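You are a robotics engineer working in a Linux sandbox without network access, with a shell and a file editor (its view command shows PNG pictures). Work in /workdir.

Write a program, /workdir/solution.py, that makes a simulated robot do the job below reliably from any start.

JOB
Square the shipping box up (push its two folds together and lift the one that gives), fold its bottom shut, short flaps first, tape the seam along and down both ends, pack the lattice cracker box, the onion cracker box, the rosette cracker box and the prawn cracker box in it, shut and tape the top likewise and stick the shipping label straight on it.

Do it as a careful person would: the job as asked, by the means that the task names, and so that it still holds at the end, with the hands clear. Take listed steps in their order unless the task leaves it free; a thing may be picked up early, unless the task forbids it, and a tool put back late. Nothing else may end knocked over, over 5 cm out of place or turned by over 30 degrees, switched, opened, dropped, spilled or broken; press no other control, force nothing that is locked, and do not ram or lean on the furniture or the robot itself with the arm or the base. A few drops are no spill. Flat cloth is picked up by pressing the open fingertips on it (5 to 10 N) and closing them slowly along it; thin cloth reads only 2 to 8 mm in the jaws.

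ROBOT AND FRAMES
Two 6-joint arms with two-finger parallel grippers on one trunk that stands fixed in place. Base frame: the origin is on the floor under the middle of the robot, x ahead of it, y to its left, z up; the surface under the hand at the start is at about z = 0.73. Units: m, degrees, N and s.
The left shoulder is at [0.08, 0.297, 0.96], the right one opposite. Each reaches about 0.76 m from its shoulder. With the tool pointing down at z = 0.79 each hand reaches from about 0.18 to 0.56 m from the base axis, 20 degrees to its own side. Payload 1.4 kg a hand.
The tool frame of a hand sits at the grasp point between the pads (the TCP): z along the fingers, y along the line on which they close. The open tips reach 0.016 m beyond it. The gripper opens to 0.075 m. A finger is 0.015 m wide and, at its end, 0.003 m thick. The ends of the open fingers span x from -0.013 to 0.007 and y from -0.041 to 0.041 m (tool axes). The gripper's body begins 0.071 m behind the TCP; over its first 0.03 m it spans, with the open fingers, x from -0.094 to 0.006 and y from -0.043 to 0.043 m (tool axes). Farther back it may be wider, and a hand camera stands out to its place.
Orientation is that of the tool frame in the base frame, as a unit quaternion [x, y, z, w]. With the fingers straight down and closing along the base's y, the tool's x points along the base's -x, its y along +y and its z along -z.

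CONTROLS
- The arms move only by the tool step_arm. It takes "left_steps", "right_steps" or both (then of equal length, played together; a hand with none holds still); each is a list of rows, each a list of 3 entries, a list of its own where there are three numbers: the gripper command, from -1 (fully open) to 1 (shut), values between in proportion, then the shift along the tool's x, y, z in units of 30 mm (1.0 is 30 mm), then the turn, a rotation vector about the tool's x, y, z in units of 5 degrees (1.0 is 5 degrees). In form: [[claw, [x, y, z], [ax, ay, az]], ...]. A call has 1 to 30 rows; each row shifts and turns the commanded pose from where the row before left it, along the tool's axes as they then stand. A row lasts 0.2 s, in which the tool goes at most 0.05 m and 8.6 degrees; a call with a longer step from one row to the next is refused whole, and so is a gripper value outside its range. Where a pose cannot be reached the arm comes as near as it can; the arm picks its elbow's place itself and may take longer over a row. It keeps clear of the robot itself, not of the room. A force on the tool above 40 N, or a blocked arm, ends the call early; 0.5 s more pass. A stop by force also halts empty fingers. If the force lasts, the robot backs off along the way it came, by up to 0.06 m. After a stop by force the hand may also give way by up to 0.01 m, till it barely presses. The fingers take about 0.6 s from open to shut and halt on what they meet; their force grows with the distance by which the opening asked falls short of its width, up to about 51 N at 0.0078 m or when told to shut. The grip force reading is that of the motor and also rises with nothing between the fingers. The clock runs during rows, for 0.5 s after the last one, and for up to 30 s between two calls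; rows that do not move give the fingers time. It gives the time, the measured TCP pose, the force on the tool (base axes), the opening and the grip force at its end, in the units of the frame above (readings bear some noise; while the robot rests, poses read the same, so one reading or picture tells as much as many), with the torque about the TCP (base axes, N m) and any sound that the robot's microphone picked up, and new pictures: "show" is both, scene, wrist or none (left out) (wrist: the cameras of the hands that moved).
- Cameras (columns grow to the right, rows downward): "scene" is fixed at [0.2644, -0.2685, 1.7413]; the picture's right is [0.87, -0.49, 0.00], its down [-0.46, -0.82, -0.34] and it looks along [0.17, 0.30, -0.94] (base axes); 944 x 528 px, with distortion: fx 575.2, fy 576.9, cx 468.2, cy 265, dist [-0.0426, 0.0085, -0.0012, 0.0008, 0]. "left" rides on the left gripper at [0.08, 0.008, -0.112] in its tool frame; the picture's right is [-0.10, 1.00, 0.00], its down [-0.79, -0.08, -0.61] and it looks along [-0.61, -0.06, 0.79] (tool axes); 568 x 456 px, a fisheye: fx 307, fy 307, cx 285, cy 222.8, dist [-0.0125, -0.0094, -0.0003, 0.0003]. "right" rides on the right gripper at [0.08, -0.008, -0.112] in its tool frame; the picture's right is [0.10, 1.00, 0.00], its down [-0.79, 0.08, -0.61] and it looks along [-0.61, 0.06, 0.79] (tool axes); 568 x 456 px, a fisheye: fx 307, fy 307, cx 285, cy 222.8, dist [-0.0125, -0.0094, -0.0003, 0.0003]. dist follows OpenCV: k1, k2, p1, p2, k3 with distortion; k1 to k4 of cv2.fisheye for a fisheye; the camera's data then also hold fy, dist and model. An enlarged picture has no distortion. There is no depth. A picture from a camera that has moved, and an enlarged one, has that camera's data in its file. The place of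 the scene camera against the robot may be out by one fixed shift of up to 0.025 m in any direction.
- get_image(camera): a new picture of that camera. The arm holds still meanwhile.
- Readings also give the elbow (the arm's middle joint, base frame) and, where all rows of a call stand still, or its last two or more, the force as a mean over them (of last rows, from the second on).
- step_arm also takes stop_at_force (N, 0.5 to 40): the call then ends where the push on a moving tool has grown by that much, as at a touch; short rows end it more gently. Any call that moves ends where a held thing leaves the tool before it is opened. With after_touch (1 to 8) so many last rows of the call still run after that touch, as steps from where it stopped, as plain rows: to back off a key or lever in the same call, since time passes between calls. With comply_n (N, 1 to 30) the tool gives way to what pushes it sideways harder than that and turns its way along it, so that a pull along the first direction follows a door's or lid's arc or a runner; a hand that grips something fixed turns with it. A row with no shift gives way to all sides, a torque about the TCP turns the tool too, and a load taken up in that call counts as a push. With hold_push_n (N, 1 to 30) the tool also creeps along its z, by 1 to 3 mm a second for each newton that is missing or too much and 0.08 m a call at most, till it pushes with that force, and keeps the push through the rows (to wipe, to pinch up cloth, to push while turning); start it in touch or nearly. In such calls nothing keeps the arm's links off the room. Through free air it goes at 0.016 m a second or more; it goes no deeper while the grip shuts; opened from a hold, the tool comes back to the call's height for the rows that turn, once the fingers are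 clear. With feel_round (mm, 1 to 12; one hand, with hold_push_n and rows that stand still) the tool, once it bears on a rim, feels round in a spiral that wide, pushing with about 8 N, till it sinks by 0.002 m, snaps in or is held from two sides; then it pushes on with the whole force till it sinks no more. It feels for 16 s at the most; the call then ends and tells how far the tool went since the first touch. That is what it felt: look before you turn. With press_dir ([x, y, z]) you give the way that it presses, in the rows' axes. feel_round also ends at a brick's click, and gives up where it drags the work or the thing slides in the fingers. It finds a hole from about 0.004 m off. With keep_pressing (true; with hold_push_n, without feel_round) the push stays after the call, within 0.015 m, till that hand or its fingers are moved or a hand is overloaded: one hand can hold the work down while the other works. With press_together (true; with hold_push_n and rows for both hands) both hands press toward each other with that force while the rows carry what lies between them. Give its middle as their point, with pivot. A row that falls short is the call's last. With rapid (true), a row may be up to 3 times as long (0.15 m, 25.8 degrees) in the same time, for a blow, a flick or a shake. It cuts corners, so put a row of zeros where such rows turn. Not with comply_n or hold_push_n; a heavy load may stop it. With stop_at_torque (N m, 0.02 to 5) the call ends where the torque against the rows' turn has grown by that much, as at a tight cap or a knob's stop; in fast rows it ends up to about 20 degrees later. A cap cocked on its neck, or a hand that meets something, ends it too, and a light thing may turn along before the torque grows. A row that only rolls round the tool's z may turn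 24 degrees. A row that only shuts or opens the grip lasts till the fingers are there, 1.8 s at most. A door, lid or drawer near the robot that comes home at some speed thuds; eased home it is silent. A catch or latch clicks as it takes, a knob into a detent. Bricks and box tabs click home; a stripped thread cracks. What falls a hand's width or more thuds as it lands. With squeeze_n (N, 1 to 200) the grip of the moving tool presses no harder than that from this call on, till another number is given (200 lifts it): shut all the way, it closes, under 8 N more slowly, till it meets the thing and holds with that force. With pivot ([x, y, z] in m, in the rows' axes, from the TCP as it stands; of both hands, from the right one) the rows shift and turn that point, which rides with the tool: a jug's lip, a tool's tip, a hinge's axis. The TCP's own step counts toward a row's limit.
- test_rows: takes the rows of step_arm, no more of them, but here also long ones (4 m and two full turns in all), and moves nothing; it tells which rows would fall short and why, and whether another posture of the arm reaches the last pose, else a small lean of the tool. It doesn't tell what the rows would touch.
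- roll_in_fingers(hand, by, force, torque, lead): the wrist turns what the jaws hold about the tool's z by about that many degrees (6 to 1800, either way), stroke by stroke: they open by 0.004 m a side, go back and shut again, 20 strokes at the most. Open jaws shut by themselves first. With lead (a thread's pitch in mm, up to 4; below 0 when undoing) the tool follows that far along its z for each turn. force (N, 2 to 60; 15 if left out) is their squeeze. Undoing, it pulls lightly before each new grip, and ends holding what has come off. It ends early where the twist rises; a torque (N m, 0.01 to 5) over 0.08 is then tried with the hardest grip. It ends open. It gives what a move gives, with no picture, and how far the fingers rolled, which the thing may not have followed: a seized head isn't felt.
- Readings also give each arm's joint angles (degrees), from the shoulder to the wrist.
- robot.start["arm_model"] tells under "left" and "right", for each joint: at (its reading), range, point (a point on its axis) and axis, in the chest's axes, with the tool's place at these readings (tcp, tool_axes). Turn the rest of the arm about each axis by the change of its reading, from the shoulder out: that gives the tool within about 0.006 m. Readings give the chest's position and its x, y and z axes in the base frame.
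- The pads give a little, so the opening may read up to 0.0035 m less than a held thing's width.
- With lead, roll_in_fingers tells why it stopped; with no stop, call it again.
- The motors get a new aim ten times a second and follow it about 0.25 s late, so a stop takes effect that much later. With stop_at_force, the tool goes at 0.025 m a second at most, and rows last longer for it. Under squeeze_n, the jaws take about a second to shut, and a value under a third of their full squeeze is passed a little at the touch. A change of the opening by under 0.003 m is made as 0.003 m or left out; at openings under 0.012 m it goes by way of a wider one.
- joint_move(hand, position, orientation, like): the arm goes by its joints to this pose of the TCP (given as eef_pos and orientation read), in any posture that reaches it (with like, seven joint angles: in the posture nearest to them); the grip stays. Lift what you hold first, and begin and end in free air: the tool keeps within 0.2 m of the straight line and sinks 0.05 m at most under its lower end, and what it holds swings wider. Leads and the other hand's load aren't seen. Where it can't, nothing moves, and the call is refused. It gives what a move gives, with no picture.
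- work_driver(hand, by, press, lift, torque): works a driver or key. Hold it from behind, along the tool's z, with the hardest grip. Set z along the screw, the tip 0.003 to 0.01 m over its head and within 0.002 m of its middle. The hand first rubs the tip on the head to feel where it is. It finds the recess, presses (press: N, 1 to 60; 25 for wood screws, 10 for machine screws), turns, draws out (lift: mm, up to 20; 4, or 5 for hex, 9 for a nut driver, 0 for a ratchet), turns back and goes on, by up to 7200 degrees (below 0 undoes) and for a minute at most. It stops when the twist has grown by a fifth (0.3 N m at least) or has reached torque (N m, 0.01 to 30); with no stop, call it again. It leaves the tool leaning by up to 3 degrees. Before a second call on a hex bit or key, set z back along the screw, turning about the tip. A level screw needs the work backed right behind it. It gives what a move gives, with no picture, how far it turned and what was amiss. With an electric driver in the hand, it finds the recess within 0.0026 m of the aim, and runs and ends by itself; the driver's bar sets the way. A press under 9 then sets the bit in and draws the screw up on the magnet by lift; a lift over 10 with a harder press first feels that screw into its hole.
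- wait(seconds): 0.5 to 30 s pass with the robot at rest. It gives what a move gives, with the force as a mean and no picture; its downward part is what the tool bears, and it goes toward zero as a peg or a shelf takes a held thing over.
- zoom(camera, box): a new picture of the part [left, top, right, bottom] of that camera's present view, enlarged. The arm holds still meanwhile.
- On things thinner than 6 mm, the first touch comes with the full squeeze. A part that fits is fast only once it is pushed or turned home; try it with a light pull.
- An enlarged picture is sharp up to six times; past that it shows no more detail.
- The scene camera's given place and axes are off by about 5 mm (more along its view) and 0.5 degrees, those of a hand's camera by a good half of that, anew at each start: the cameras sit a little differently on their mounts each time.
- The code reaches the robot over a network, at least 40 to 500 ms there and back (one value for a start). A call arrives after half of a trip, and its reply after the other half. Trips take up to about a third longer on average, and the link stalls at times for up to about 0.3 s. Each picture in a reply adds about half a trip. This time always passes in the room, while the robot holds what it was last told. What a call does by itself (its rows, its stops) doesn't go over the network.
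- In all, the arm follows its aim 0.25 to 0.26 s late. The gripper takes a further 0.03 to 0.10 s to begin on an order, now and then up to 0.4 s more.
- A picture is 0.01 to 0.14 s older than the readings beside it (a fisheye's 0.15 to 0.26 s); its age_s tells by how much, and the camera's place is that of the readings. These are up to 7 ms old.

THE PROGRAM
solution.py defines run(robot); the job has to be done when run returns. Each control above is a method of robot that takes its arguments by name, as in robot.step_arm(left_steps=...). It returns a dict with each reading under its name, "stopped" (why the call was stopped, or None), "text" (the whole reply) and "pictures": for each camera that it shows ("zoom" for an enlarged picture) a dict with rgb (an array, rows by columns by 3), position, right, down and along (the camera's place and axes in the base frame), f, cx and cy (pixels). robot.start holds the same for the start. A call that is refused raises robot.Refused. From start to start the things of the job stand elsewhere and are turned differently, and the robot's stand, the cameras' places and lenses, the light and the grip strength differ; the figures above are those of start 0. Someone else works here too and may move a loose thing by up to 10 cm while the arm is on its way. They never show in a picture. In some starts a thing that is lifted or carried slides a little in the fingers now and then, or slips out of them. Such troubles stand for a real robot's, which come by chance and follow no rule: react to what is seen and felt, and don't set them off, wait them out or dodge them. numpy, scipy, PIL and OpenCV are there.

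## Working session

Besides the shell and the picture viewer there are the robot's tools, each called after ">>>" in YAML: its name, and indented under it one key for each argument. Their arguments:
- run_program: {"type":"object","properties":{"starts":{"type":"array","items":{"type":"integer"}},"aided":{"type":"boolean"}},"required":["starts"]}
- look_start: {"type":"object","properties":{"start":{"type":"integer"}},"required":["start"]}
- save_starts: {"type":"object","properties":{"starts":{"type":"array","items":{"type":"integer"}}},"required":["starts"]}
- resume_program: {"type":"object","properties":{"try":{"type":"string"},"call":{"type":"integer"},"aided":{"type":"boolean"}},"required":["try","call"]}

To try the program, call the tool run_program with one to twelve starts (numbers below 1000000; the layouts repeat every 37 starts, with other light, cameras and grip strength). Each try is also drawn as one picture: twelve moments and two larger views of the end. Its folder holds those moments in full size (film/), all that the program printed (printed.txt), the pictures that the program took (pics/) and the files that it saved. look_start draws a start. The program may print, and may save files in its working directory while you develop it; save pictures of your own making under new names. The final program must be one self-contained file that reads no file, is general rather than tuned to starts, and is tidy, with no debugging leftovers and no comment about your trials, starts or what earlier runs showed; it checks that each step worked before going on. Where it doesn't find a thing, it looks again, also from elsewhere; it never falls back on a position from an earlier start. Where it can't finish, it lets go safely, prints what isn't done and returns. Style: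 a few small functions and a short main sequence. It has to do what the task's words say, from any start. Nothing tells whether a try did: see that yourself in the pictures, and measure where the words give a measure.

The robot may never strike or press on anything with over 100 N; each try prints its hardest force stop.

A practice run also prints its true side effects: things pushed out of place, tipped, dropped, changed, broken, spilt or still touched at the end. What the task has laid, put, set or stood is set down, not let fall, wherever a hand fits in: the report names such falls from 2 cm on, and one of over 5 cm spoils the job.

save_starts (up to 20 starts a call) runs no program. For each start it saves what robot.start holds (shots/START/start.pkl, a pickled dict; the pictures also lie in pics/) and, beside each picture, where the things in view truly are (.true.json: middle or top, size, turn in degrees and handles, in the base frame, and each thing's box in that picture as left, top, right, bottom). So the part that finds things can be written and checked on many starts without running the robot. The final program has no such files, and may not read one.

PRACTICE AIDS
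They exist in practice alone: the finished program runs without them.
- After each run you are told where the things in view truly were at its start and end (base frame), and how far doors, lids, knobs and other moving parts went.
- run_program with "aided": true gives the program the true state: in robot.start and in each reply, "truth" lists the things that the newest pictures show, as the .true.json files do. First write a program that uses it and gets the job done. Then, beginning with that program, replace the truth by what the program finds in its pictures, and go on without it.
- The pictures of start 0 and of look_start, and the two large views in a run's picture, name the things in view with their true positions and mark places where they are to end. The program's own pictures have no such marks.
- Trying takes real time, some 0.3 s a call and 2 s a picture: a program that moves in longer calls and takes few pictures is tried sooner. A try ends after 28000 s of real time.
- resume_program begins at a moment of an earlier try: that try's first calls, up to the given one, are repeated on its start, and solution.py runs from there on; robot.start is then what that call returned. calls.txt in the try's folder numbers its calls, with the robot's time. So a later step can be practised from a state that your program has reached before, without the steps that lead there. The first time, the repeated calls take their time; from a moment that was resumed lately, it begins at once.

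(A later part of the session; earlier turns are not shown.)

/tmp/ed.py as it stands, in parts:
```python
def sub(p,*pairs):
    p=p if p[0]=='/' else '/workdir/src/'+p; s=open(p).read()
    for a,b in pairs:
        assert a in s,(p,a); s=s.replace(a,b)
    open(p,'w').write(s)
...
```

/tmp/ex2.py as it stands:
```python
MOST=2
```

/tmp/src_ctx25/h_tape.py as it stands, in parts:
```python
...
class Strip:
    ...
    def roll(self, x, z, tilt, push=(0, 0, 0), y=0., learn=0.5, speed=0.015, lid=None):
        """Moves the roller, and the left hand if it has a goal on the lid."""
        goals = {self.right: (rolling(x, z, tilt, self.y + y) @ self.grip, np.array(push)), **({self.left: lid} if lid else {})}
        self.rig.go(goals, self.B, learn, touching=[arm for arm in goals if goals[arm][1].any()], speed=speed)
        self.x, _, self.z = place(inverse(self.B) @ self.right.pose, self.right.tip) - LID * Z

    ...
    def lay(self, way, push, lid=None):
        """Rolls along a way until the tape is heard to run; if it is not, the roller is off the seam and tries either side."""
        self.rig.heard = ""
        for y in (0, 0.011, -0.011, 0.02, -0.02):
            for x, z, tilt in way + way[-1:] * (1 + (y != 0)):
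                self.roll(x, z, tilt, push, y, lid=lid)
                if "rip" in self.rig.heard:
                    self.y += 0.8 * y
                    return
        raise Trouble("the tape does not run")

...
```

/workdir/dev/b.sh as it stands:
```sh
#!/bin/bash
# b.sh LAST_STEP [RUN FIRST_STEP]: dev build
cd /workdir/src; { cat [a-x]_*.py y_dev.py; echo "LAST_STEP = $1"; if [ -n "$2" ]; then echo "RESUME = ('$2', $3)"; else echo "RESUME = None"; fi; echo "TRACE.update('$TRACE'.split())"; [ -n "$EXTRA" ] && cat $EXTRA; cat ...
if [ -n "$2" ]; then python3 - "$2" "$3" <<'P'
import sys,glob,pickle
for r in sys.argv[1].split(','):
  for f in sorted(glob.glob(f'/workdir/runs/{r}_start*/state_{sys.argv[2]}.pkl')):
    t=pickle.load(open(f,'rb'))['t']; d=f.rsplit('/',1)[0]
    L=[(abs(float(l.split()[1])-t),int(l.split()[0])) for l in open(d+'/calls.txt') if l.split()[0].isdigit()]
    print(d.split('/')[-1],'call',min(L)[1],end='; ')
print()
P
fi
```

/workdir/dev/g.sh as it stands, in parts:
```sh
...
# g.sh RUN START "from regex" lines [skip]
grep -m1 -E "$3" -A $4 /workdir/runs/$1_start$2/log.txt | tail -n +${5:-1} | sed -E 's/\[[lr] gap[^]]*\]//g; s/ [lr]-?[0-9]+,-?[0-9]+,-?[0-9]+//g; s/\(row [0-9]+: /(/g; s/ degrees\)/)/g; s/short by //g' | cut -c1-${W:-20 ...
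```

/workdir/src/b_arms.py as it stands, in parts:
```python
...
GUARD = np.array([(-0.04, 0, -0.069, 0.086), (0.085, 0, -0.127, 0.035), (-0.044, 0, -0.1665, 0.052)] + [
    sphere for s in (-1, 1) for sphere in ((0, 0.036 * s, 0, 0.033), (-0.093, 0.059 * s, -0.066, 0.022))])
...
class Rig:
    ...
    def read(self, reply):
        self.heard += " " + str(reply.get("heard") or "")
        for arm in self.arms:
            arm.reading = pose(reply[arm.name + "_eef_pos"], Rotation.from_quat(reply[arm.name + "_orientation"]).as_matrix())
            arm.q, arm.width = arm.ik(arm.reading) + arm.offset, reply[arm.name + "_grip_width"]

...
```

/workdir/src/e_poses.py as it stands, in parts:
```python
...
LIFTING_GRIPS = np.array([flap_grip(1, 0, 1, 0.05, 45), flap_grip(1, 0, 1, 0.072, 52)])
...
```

```bash
cd /workdir; cat > /tmp/e.py <<'E'
exec(open('/tmp/ed.py').read())
sub('h_tape.py',('''if it is not, the roller is off the seam and tries either side."""
        self.rig.heard = ""
        for y in (0, 0.011, -0.011, 0.02, -0.02):
            for x, z, tilt in way + way[-1:] * (1 + (y != 0)):
                self.roll(x, z, tilt, push, y, lid=lid)
''','''if it is not, the roller presses harder and tries either side of the seam."""
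        self.rig.heard = ""
        for y, harder in ((0, 1), (0, 1.4), (0.011, 1.4), (-0.011, 1.4), (0.02, 1.4), (-0.02, 1.4), (0, 1.9)):
            for x, z, tilt in way + way[-1:] * (1 + (y != 0)):
                self.roll(x, z, tilt, harder * push, y, lid=lid)
'''))
E
python3 /tmp/e.py
cat src/x_main.py src/e_things.py; for s in 154 179 171; do grep -E "prise" runs/139_start$s/log.txt | sed -E 's/\[[lr] gap[^]]*\]//g; s/\(row [0-9]+: /(/g; s/arm would meet robot.s body; short by//g' | cut -c1-150; echo; done
```

```text
# ---------------------------------------------------------------- the job

def make_room(box):
    """Moves the things that are in the way of the work, or that the left hand cannot reach."""
    scene, rig = box.scene, box.rig
    stations = [opening_station(box), standing_station(box), turning_station(box), packing_station(box)]
    stations += [short_flap_station(box, arm) for arm in rig.arms] + [taping_station(box, z) for z in (STANDING, UPRIGHT)]
    reserved = [(stations[0].best(LOOSE)[0], np.array([0.26, 0.14, 1]))]

    def clear(name):
        return clear_away(scene, name, when_packing(box), reserved, 0)

    for _ in range(4):
        if readiness(scene, "gun")[1] < 3:
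            clear_away(scene, "gun")
    for station in stations:
        for name in station.hindrances():
            clear(name)
    for _ in range(5):
        names = sorted(stranded(when_packing(box, ())), key=lambda name: -handiness(scene, name, rig.arms))
        nearest = min(CRACKERS, key=lambda name: scene.at[name][0, 3])
        if not (names and any(clear(name) for name in names + [nearest])):
            break


def tidy_up(box):
    """Puts the gun back, as near to where it lay as there is room."""
    scene, home = box.scene, box.scene.home["gun"]

    def nearness(frames):
        return -100 * length(place(frames, GUN_OUTLINE) - place(home, GUN_OUTLINE)).mean(-1)

    scene.park(box.rig.left)
    frames = level(spot_of(home) + GUN_STEPS, home[2, 3])
    frames = frames[scene.room(frames, GUN_OUTLINE[3:], ("gun",), 0) > 2]
    frames = frames[handle_reach(scene, frames) > 3]
    frames = frames[np.argsort(-nearness(frames))[:20]]
    for _ in range(3):
        if len(frames) and nearness(scene.at["gun"]) < nearness(frames[0]) - 2.5:
            move(scene, "gun", frames, nearness(frames))
    scene.park(box.rig.right)


def recover(box):
    """Frees both hands, and looks at the box and at what has been dropped."""
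    scene, rig = box.scene, box.rig
    for arm in rig.arms:
        if arm.holds:
            rig.go({arm: [arm.pose, raised(arm.pose, 0.05)]}, speed=0.015)
        else:
            box.leave(arm)
    for arm in rig.arms:
        if arm.holds in LOOSE:
            put(scene, arm, arm.holds, scene.aside[arm.holds])
        scene.watch(arm, box.T, None if arm.holds else OPEN)
    box.locate()
    for name in LOOSE:
        if name not in scene.at and name not in box.packed:
            scene.seek(name)


CLOSING = (fold_short_flaps, fold_long_flaps, tape_seam)
STEPS = (make_room, unfold, stand_up, *CLOSING, turn_over, pack, *CLOSING, take_label, stick_label, tidy_up, check_label)


def due(box, number):
    """The number of the step to go on with, by the look of the box, after this one has failed."""
    if STEPS[number] not in (unfold, stand_up, *CLOSING):
        return number - (STEPS[number] is pack)
    if box.lying:
        return STEPS.index(unfold if box.shear < 12 else stand_up)
    first = STEPS.index(fold_short_flaps, 0 if box.empty else STEPS.index(pack))
    return first + int(box.upper[[LEFT, RIGHT]].min() > 78 and box.shear > 75)


def work(box, number=0):
    """Does the steps from this one on, and returns those that are left undone."""
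    setbacks = 0
    while number < len(STEPS) and setbacks < 8:
        if succeeds(STEPS[number], box):
            number += 1
        elif any(succeeds(recover, box) for _ in range(3)):
            number, setbacks = due(box, number), setbacks + 1
        else:
            break
    return STEPS[number:]


def run(robot):
    scene, undone = Scene(Rig(robot)), STEPS
    if any(succeeds(Scene.survey, scene) for _ in range(2)):
        undone = work(Box(scene, scene.at.pop("flat") @ LYING, 2))
    if undone:
        print("Not done:", ", ".join(step.__name__.replace("_", " ") for step in undone))


# ---------------------------------------------------------------- the tape gun and the cracker boxes

def from_above(places, z, ends, pitches):
    """Grips across a thing's y."""
    x, end, pitch = grid(places, ends, pitches).T
    return pose(np.c_[x, 0 * x, z + 0 * x], down(end, pitch))


LOOSE = ("gun",) + CRACKERS
HANDLE_GRIPS = np.vstack([from_above([0.025], -0.004, [0], range(10, 51, 10)), from_above([0.03], -0.004, [180], range(-30, 31, 10))])
CRACKER_GRIPS = from_above((-0.022, 0, 0.022), 0.003, (0, 180), range(-30, 61, 10))
NOSE_GRIPS = pose(ROLLER + 0.008 * Z, down(*grid((-30, 150), range(-20, 41, 10)).T))
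GUN_STEPS = grid(*[np.arange(-0.16, 0.17, 0.02)] * 2, range(-60, 61, 15))
PACKING_GRIPS = np.array([CRACKER_GRIP, HALF_TURN @ CRACKER_GRIP])
SLANTS = grid((0, -11, 11, -22, 22, -40, 40), (0, -6, 6), (0, -11, 11))


def holding(arm, name, grip):
    """Notes that the arm holds a thing by this grip."""
    T, arm.grip = inverse(grip), grip
    if name == "gun":
        arm.carry([[*place(T, HUB), 0.055], [*place(T, ROLLER), 0.022], [*place(T, -0.05 * X), 0.02]], 5, place(T, 0.11 * X), place(T, ROLLER), name)
    else:
        arm.carry([[*place(T, x * X), 0.03] for x in (-0.025, 0.025)], 0.5, name=name)
    return arm


def span(name):
    return 0.058 if name == "gun" else OPEN


def hovering(T):
    return raised(backed(T, 0.035), 0.04)


def handling(scene, arm, name, T):
    """How easily the open hand gets to poses at a thing."""
    arm, blocks = copy.copy(arm), scene.blocks(name)
    arm.carry(None)
    return np.minimum(np.minimum(*(arm.ease(pose(), P, blocks, span(name) - 0.005, TABLE - 0.014) for P in (T, hovering(T)))), 8)


def slanted(scene, arm, name, T, grips):
    """For each grip on a thing in frame T, the easiest slant of it, which the jaws straighten as they shut, and its score."""
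    R = spin(2, SLANTS[:, 2]) @ spin(0, SLANTS[:, 0]) @ spin(1, SLANTS[:, 1])
    poses = pose(grips[:, None, :3, 3] + np.maximum(np.abs(SLANTS[:, :1]) - 22, 0) / 3500 * Z, R @ grips[:, None, :3, :3])
    score = handling(scene, arm, name, T @ poses) - np.abs(SLANTS) @ [1 / 6, 1 / 8, 1 / 4]
    return poses[np.arange(len(grips)), score.argmax(1)], score.max(1)


def on_edge(scene, name):
    return scene.form[name][1] > THINGS[name][1] + 0.002


def readiness(scene, name):
    """The easiest of the grips by which a thing is used, and its score."""
    arm, grips = (scene.rig.right, GUN_GRIP[None]) if name == "gun" else (scene.rig.left, PACKING_GRIPS)
    score = slanted(scene, arm, name, scene.at[name], grips)[1] - 99 * on_edge(scene, name) - 2 * scene.misses[name]
    return grips[score.argmax()], score.max()


def take(scene, arm, name, grip):
    """Takes a thing up; returns whether it lay as expected and is in the hand."""
    rig, before, form = scene.rig, scene.at[name], scene.form[name]
    slant = slanted(scene, arm, name, before, grip[None])[0][0]
    above = blend(slant, hovering(slant), 0.7)
    scene.transit(arm, before @ hovering(slant), OPEN)
    rig.settle({arm: above}, before, 1)
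    scene.recheck(name)
    T = scene.at[name]
    T = T @ HALF_TURN if name in CRACKERS and T[:3, 0] @ before[:3, 0] < 0 else T
    if apart(T, before) > 0.025 or scene.form[name][1] != form[1]:
        return False
    arm.jaws, scene.aside[name] = span(name), T
    rig.settle({arm: above}, T, tolerance=0.003)
    if rig.settle({arm: slant}, T, tolerance=0.003, blocked=0.018) < 0.018:
        rig.grip(arm, 0, 4, squeeze_n=200 if name == "gun" else 25)
    if abs(arm.width - (0.022 if name == "gun" else 2 * form[3][1] - 0.001)) > 0.007:
        scene.misses[name] += 1
        rig.grip(arm, OPEN)
        rig.go({arm: hovering(arm.pose)})
        scene.recheck(name)
        return False
    found = (inverse(T) @ arm.pose)[:3] * [[1], [0], [1]]
    holding(arm, name, pose(found[:, 3], frame(found[:, 2], found[:, 0])))
    scene.misses[name] = 0
    del scene.at[name]
    rig.go({arm: hovering(T @ slant)}, speed=0.015)
    return still_held(scene, arm, name)


def still_held(scene, arm, name):
    """Whether a thing is still in the hand; if it has slipped out, it is looked for."""
    if arm.width > 0.012:
        return True
    arm.carry(None)
    scene.rig.grip(arm, OPEN, 1)
    scene.seek(name)
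    return False


def regard_gun(scene):
    """Finds by the right hand's camera how the gun sits in the fingers, in which it sags; returns whether it showed."""
    right, (faces, colours) = scene.rig.right, THINGS["gun"][0]
    pads = pose(right.grip[:3, 3])
    right.carry(None)

    def grip(x):
        return nudged(pads, x) @ inverse(pads) @ right.grip

    fit = Fit(lambda x: moved(right.pose @ inverse(grip(x)), faces), colours, np.zeros(6), (1, 6, 1, 0.005, 0.001, 0.002),
              [scene.view(right, (0.2, 0.001))], 0.015, 0.004)
    holding(right, "gun", grip(fit.x * (fit.share > 0.5)))
    return fit.share > 0.5


def put(scene, arm, name, T):
    """Sets the thing in the hand down in frame T."""
    if name == "gun" and arm.side < 0:
        regard_gun(scene)
    rig, goal = scene.rig, T @ (slanted(scene, arm, name, T, arm.grip[None])[0][0] if name == "gun" else arm.grip)
    scene.transit(arm, hovering(goal), speed=0.025)
    rig.settle({arm: blend(goal, hovering(goal), 0.4)}, tries=1)
    if still_held(scene, arm, name):
        rig.go({arm: (raised(goal, -0.004), -2 * Z)}, learn=0.5, touching=[arm], speed=0.006)
        arm.carry(None)
        rig.go({arm: raised(goal, -0.002)}, speed=0.006)
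        rig.grip(arm, span(name) if name == "gun" else min(arm.width + 0.018, OPEN))
        if T[2, 2] < 0.9:
            rig.go({arm: backed(arm.pose, 0.045)}, speed=0.012)
        arm.jaws = OPEN
        rig.go({arm: hovering(arm.pose)}, speed=0.02)
        scene.at[name], scene.form[name] = level(spot_of(T), THINGS[name][1]), THINGS[name]
        scene.recheck(name)


def free_frames(scene, name, z):
    """Frames in which a thing has room on its side of the table, scored by how far they are from the work and the edges."""
    if name == "gun":
        spots, outline = grid(np.arange(0, 0.6, 0.025), np.arange(-0.75, -0.35, 0.025), range(-70, 101, 10)), GUN_OUTLINE
    else:
        spots, outline = grid(np.arange(0.2, 0.7, 0.025), np.arange(0.05, 0.6, 0.025), range(0, 360, 30)), CRACKER_OUTLINE
    frames = level(spots, z)
    frames = frames[scene.room(frames, outline, (name,), -0.01) > 5]
    P = place(frames, outline)
    inside = -block_gap(P, 0, (scene.at["table"], TABLE_TOP)).max(1)
    return frames, 60 * np.minimum(length(P[..., :2] - [0.45, -0.1]).min(1), 0.36) + 40 * np.minimum(inside, 0.08)


def grips_on(scene, name):
    return HANDLE_GRIPS if name == "gun" else CRACKER_GRIPS[np.abs(CRACKER_GRIPS[:, 0, 3]) < scene.form[name][3][0]]


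def handiness(scene, name, arms):
    """The score of the easiest grip that one of the arms can get on a thing."""
    return max(slanted(scene, arm, name, scene.at[name], grips_on(scene, name))[1].max() for arm in arms)


def move(scene, name, frames, worth, least=-12):
    """Moves a thing to the one of the frames that is worth most, by grips that score at least this; returns whether it tried."""
    plans, family, misses = [], grips_on(scene, name), scene.misses[name]
    for arm in scene.rig.arms:
        here = slanted(scene, arm, name, scene.at[name], family)[1] + min(misses, 2) * RANDOM.normal(size=len(family))
        for k in np.argsort(-here)[:12]:
            if here[k] > max(here.max() - 4, least):
                there = handling(scene, arm, name, frames @ family[k]) if len(frames) > 1 else slanted(scene, arm, name, frames, family[[k]])[1]
                score = 3 * np.minimum(there, 5) + 5 * min(here[k], 3) + here[k] / 2 + worth
                plans += [(score.max(), arm, frames[score.argmax()], family[k])] * bool(there[score.argmax()] > least)
    if not plans:
        return False
    _, arm, T, grip = max(plans, key=lambda plan: plan[0])
    if name in CRACKERS:
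        if min(apart(T @ turn, scene.at[name]) for turn in (pose(), HALF_TURN)) < 0.03 and not misses:
            return False
        scene.park(scene.rig.other(arm))
    if take(scene, arm, name, grip):
        put(scene, arm, name, T)
    if name in CRACKERS and arm.side < 0:
        scene.park(arm)
    return True


def handle_reach(scene, frames):
    return handling(scene, scene.rig.right, "gun", frames[:, None] @ HANDLE_GRIPS[::2]).max(1)


def next_drag(scene):
    """The gun's frames on a short, free way to where its handle can be reached, and the grip by which to pull it."""
    distance, heading = grid(np.arange(0.06, 0.25, 0.02), range(-53, 18, 10)).T
    frames = scene.at["gun"] @ pose(np.linspace(0, 1, 5)[:, None, None] * distance[:, None] * toward(heading))
    room = scene.room(frames, GUN_OUTLINE[3:], ("gun",), -0.01)
    way = frames[:, (handle_reach(scene, frames[-1]) - 15 * distance + np.minimum(room.min(0) - min(room[0, 0], 4), 0)).argmax()]
    return way, NOSE_GRIPS[handling(scene, scene.rig.right, "gun", way[:, None] @ NOSE_GRIPS).min(0).argmax()]


def drag_gun(scene):
    """Pulls the gun out by its nose, for its handle cannot be reached under the trunk."""
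    rig, right = scene.rig, scene.rig.right
    way, grip = next_drag(scene)
    scene.transit(right, hovering(way[0] @ grip), OPEN)
    if scene.recheck("gun") < 0.03:
        way = scene.at["gun"] @ inverse(way[0]) @ way
        rig.settle({right: blend(grip, hovering(grip), 0.7)}, way[0])
        rig.settle({right: grip}, way[0], tolerance=0.003)
        rig.grip(right, 0, 4, squeeze_n=25)
        rig.go({right: list(way @ grip)}, learn=0.5, speed=0.01)
        rig.go({right: right.pose})
        scene.at["gun"] = level(spot_of(right.pose @ inverse(grip)), way[0, 2, 3])
        rig.grip(right, OPEN)
        rig.go({right: hovering(right.pose)}, speed=0.02)
        scene.recheck("gun")


def clear_away(scene, name, later=None, reserved=(), least=-12):
    """Moves a thing out of the way and off the reserved blocks, to where it is easy to take up for its use in the later scene.

    A cracker box that stands on edge is laid over. Returns whether a move was tried.
    """
    arm, grips = (scene.rig.right, GUN_GRIP[None]) if name == "gun" else (scene.rig.left, PACKING_GRIPS)
    if name == "gun" and slanted(scene, arm, name, scene.at[name], HANDLE_GRIPS)[1].max() < min(
            1, handling(scene, arm, name, scene.at[name] @ NOSE_GRIPS).max()):
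        drag_gun(scene)
        return True
    frames, score = free_frames(scene, name, THINGS[name][1])
    if not len(frames):
        return False
    ready = handling(later or scene, arm, name, frames[:, None] @ grips).max(1)
    if name in CRACKERS:
        score += 2 * np.minimum(handling(scene, arm, name, frames[:, None] @ CRACKER_GRIPS[::3]).max(1), 3)
        score += sum(200 * np.clip(block_gap(place(frames, CRACKER_OUTLINE) - 0.019 * Z, 0, block).min(1), -0.04, 0) for block in reserved)
    if on_edge(scene, name):
        half = scene.form[name][3]
        R = spin(0, 60) if half[0] > half[1] else spin(1, 75)
        frames = frames @ pose((np.abs(R[2]) @ half + TABLE - THINGS[name][1]) * Z, R)
    return move(scene, name, frames, np.maximum(ready, ready / 5) + score, least)
 #179 prise (0.363,-0.282,-128) mv2 2[-0,-0,-0,0] 97 T2[0,-0,-0,0] e3,5,-1/1 l-3,-2,-2 r2,0,-0  SHORT 181 r ( 0.005 m and 0.0 degrees)
 #203 prise (0.350,-0.253,-136) mv32 4[-1,-0,0,-0] 95/51 T2[0,-,0,0] e5,4,1/1 l-3,-1,-2 r2,1,0  spot (0.364,-0.280,-126) -1 JUMPr moved 0 1 0.9s
 #234 prise (0.364,-0.282,-127) mv2 2[-0,0,0,0] 96 T2[0,-0,0,0] e3,6,-0/1 l-3,-2,-3 r3,-0,-0  SHORT 237 r ( 0.005 m and 0.0 degrees) SHORT 255 r ( 0.0
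 #266 prise (0.367,-0.269,-130) mv15 8[-0,0,-0,-1] 94/94 T6[0,-,0,1] e5,4,0/0 l-3,-2,-2 r2,-1,-0  spot (0.364,-0.280,-126) -1 JUMPr moved 0 0 0.8s
 #272 prise (0.367,-0.272,-129) mv2 2[-0,0,0,-0] 85 T6[0,-,0,1] e5,2,-8/2 l-1,2,-5 r1,-1,-1  SHORT 275 r ( 0.005 m and 0.0 degrees)
 #283 prise (0.378,-0.235,-137) mv39 4[-1,0,0,-0] 92/92 T2[-1,0,1,-0] e3,4,2/0 l-2,-1,-0 r3,-0,-0  spot (0.364,-0.280,-126) -1 JUMPr moved 1 1 0.8s
 #306 prise (0.364,-0.272,-128) mv2 2[-0,0,-0,0] 97 T2[0,0,-0,-0] e3,6,-1/0 l-3,-2,-2 r3,-0,-0  SHORT 308 r ( 0.005 m and 0.0 degrees)
 #317 prise (0.362,-0.241,-136) mv31 4[-0,0,-0,0] 96/90 T2[-0,0,0,-0] e2,4,2/0 l-5,-2,-1 r5,2,-1  spot (0.364,-0.280,-126) -1 JUMPr moved 0 1 0.8s
 #340 prise (0.362,-0.274,-129) mv2 2[-0,0,-0,-0] 98 T2[0,0,-0,-0] e4,5,-1/0 l-4,-1,-2 r3,0,-0  SHORT 343 r ( 0.004 m and 0.0 degrees)
 #364 prise (0.372,-0.230,-136) mv45 7[-1,0,-0,-1] 90/90 T6[-1,-,1,0] e5,3,1/1 l-3,-1,-2 r2,0,-1 
 #404 prise (0.360,-0.279,-128) mv2 2[-0,-1,-3,1] 96 T2[0,0,-0,0] e4,5,-1/0 l-4,-2,-3 r4,1,-1  SHORT 407 r ( 0.005 m and 0.0 degrees)
 #416 prise (0.383,-0.245,-131) mv49 22[0,-1,-3,-0] 47/84 T21[1,0,0,0] e4,5,1/0 l-3,-2,-2 r3,-1,1 

 #195 prise (0.360,-0.264,-133) mv3 2[-0,0,-0,0] 95 T2[0,-0,0,0] e-5,2,-0/-0 l-3,-1,-3 r3,-0,-1  SHORT 198 r ( 0.005 m and 0.0 degrees)
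 #209 prise (0.347,-0.256,-135) mv16 4[0,0,-0,-0] 97/37 T2[0,-,0,0] e-6,0,2/-1 l-3,-1,-1 r4,1,-1  spot (0.356,-0.264,-126) -4 JUMPr moved 0 1 1.2s
 #342 prise (0.345,-0.263,-133) mv2 2[-0,0,-0,-0] 96 T2[0,0,-0,0] e-5,1,-0/-0 l-4,-1,-3 r3,0,-1  SHORT 343 r ( 0.007 m and 2.0 degrees) SHORT 344 r ( 
 #353 prise (0.344,-0.265,-133) mv3 4[0,0,-0,-0] 98/97 T2[0,-,-0,0] e-6,-1,2/-1 l-3,-1,0 r3,0,-1  spot (0.356,-0.264,-126) -4 JUMPl moved 1 0 1.2s JUM
 #400 prise (0.343,-0.271,-126) mv2 2[-0,0,-0,-0] 97 T2[0,0,-0,0] e-6,1,-0/-0 l-3,-1,-3 r2,1,-2  SHORT 402 r ( 0.005 m and 0.0 degrees) SHORT 413 r ( 
 #426 prise (0.352,-0.244,-130) mv28 6[-1,0,0,-1] 95/93 T5[-1,-,1,0] e-5,1,1/-1 l-4,-1,-2 r3,0,-0  spot (0.356,-0.264,-126) -4 JUMPr moved 0 1 1.2s
 #432 prise (0.351,-0.245,-129) mv1 2[-0,0,0,-0] 85 T5[-1,-,1,0] e-5,1,-5/-0 l-2,1,-4 r1,-1,-2  SHORT 435 r ( 0.005 m and 0.0 degrees)
 #446 prise (0.353,-0.203,-139) mv42 4[-1,0,0,-1] 97/34 T2[-1,-,1,0] e-6,-1,1/-1 l-3,-1,-2 r2,1,-1  spot (0.356,-0.264,-126) -4 JUMPr moved 1 0 1.1s
 #469 prise (0.352,-0.260,-129) mv1 2[-0,0,-0,-0] 97 T2[0,-0,-0,0] e-6,0,-0/-0 l-3,-2,-2 r3,0,-2  SHORT 472 r ( 0.005 m and 0.0 degrees) SHORT 486 r (
 #496 prise (0.365,-0.188,-144) mv73 4[-1,0,0,-1] 96/17 T3[-0,0,0,-0] e-6,-1,2/-1 r2,1,-1 
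 #537 prise (0.354,-0.263,-129) mv2 2[-2,-2,1,-2] 97 T2[0,0,-0,-0] e-6,2,-0/-1 l-3,-1,-3 r4,0,-1  SHORT 539 r ( 0.004 m and 0.0 degrees)
 #547 prise (0.376,-0.239,-131) mv43 23[-0,-2,1,-3] 50/84 T22[1,0,0,-0] e-5,2,2/-1 l-3,-1,-2 r3,-0,1 

 #113 prise (0.400,-0.332,-117) mv3 2[-0,0,0,0] 91 T2[0,-0,0,0] e-11,-9,-0/-2 l-2,0,-3 r2,2,1 
 #125 prise (0.410,-0.322,-117) mv14 3[0,-0,0,0] 97/32 T2[0,0,0,0] e-11,-12,1/-1 l-3,-1,-3 r2,4,0  spot (0.396,-0.304,-113) -3
 #155 prise (0.399,-0.306,-115) mv3 2[-0,0,0,-0] 91 T2[0,0,0,0] e-11,-9,-0/-2 l-1,0,-2 r1,2,1 
 #168 prise (0.393,-0.299,-118) mv9 3[0,-0,0,0] 97/86 T2[-0,0,1,0] e-11,-12,1/-2 l-2,-1,-2 r2,5,1  spot (0.396,-0.304,-113) -3
 #173 prise (0.392,-0.296,-119) mv3 2[0,0,0,-0] 93 T2[-0,0,1,0] e-12,-9,-0/-2 l-1,1,-2 r5,1,-1 
 #185 prise (0.387,-0.285,-122) mv11 3[0,0,-0,-0] 98/32 T2[0,-0,-0,0] e-12,-9,1/-2 l-1,-1,-1 r5,3,0  spot (0.396,-0.304,-113) -3
 #190 prise (0.388,-0.284,-122) mv1 2[0,0,0,-0] 94 T2[0,-0,-0,0] e-12,-8,-1/-2 l-2,-1,-3 r5,0,-0 
 #201 prise (0.383,-0.268,-127) mv16 3[0,0,0,-0] 95/53 T2[0,-0,-0,0] e-11,-8,2/-2 l-1,0,-2 r3,1,0  spot (0.396,-0.304,-113) -3
 #231 prise (0.400,-0.309,-114) mv4 2[0,0,-0,-0] 90 T2[0,-0,-0,0] e-11,-9,-0/-2 l-1,0,-3 r1,2,2 
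 #256 prise (0.384,-0.278,-123) mv35 2[0,0,0,0] 90/24 T2[0,-0,0,-] e-8,-9,1/-2 l-1,1,-2 r1,2,1 
 #273 prise (0.379,-0.277,-123) mv5 2[-1,2,-1,2] 94 T2[0,-0,0,0] e-14,-7,-0/-2 l-1,1,-3 r5,0,0 
 #284 prise (0.383,-0.256,-128) mv36 23[0,2,-1,0] 46/87 T23[0,-0,0,0] e-10,-8,1/-2 l-1,0,-2 r3,-0,1 
```

```bash
cd /workdir; nproc; EXTRA=/tmp/ex2.py dev/b.sh 3
```

```text
2
```

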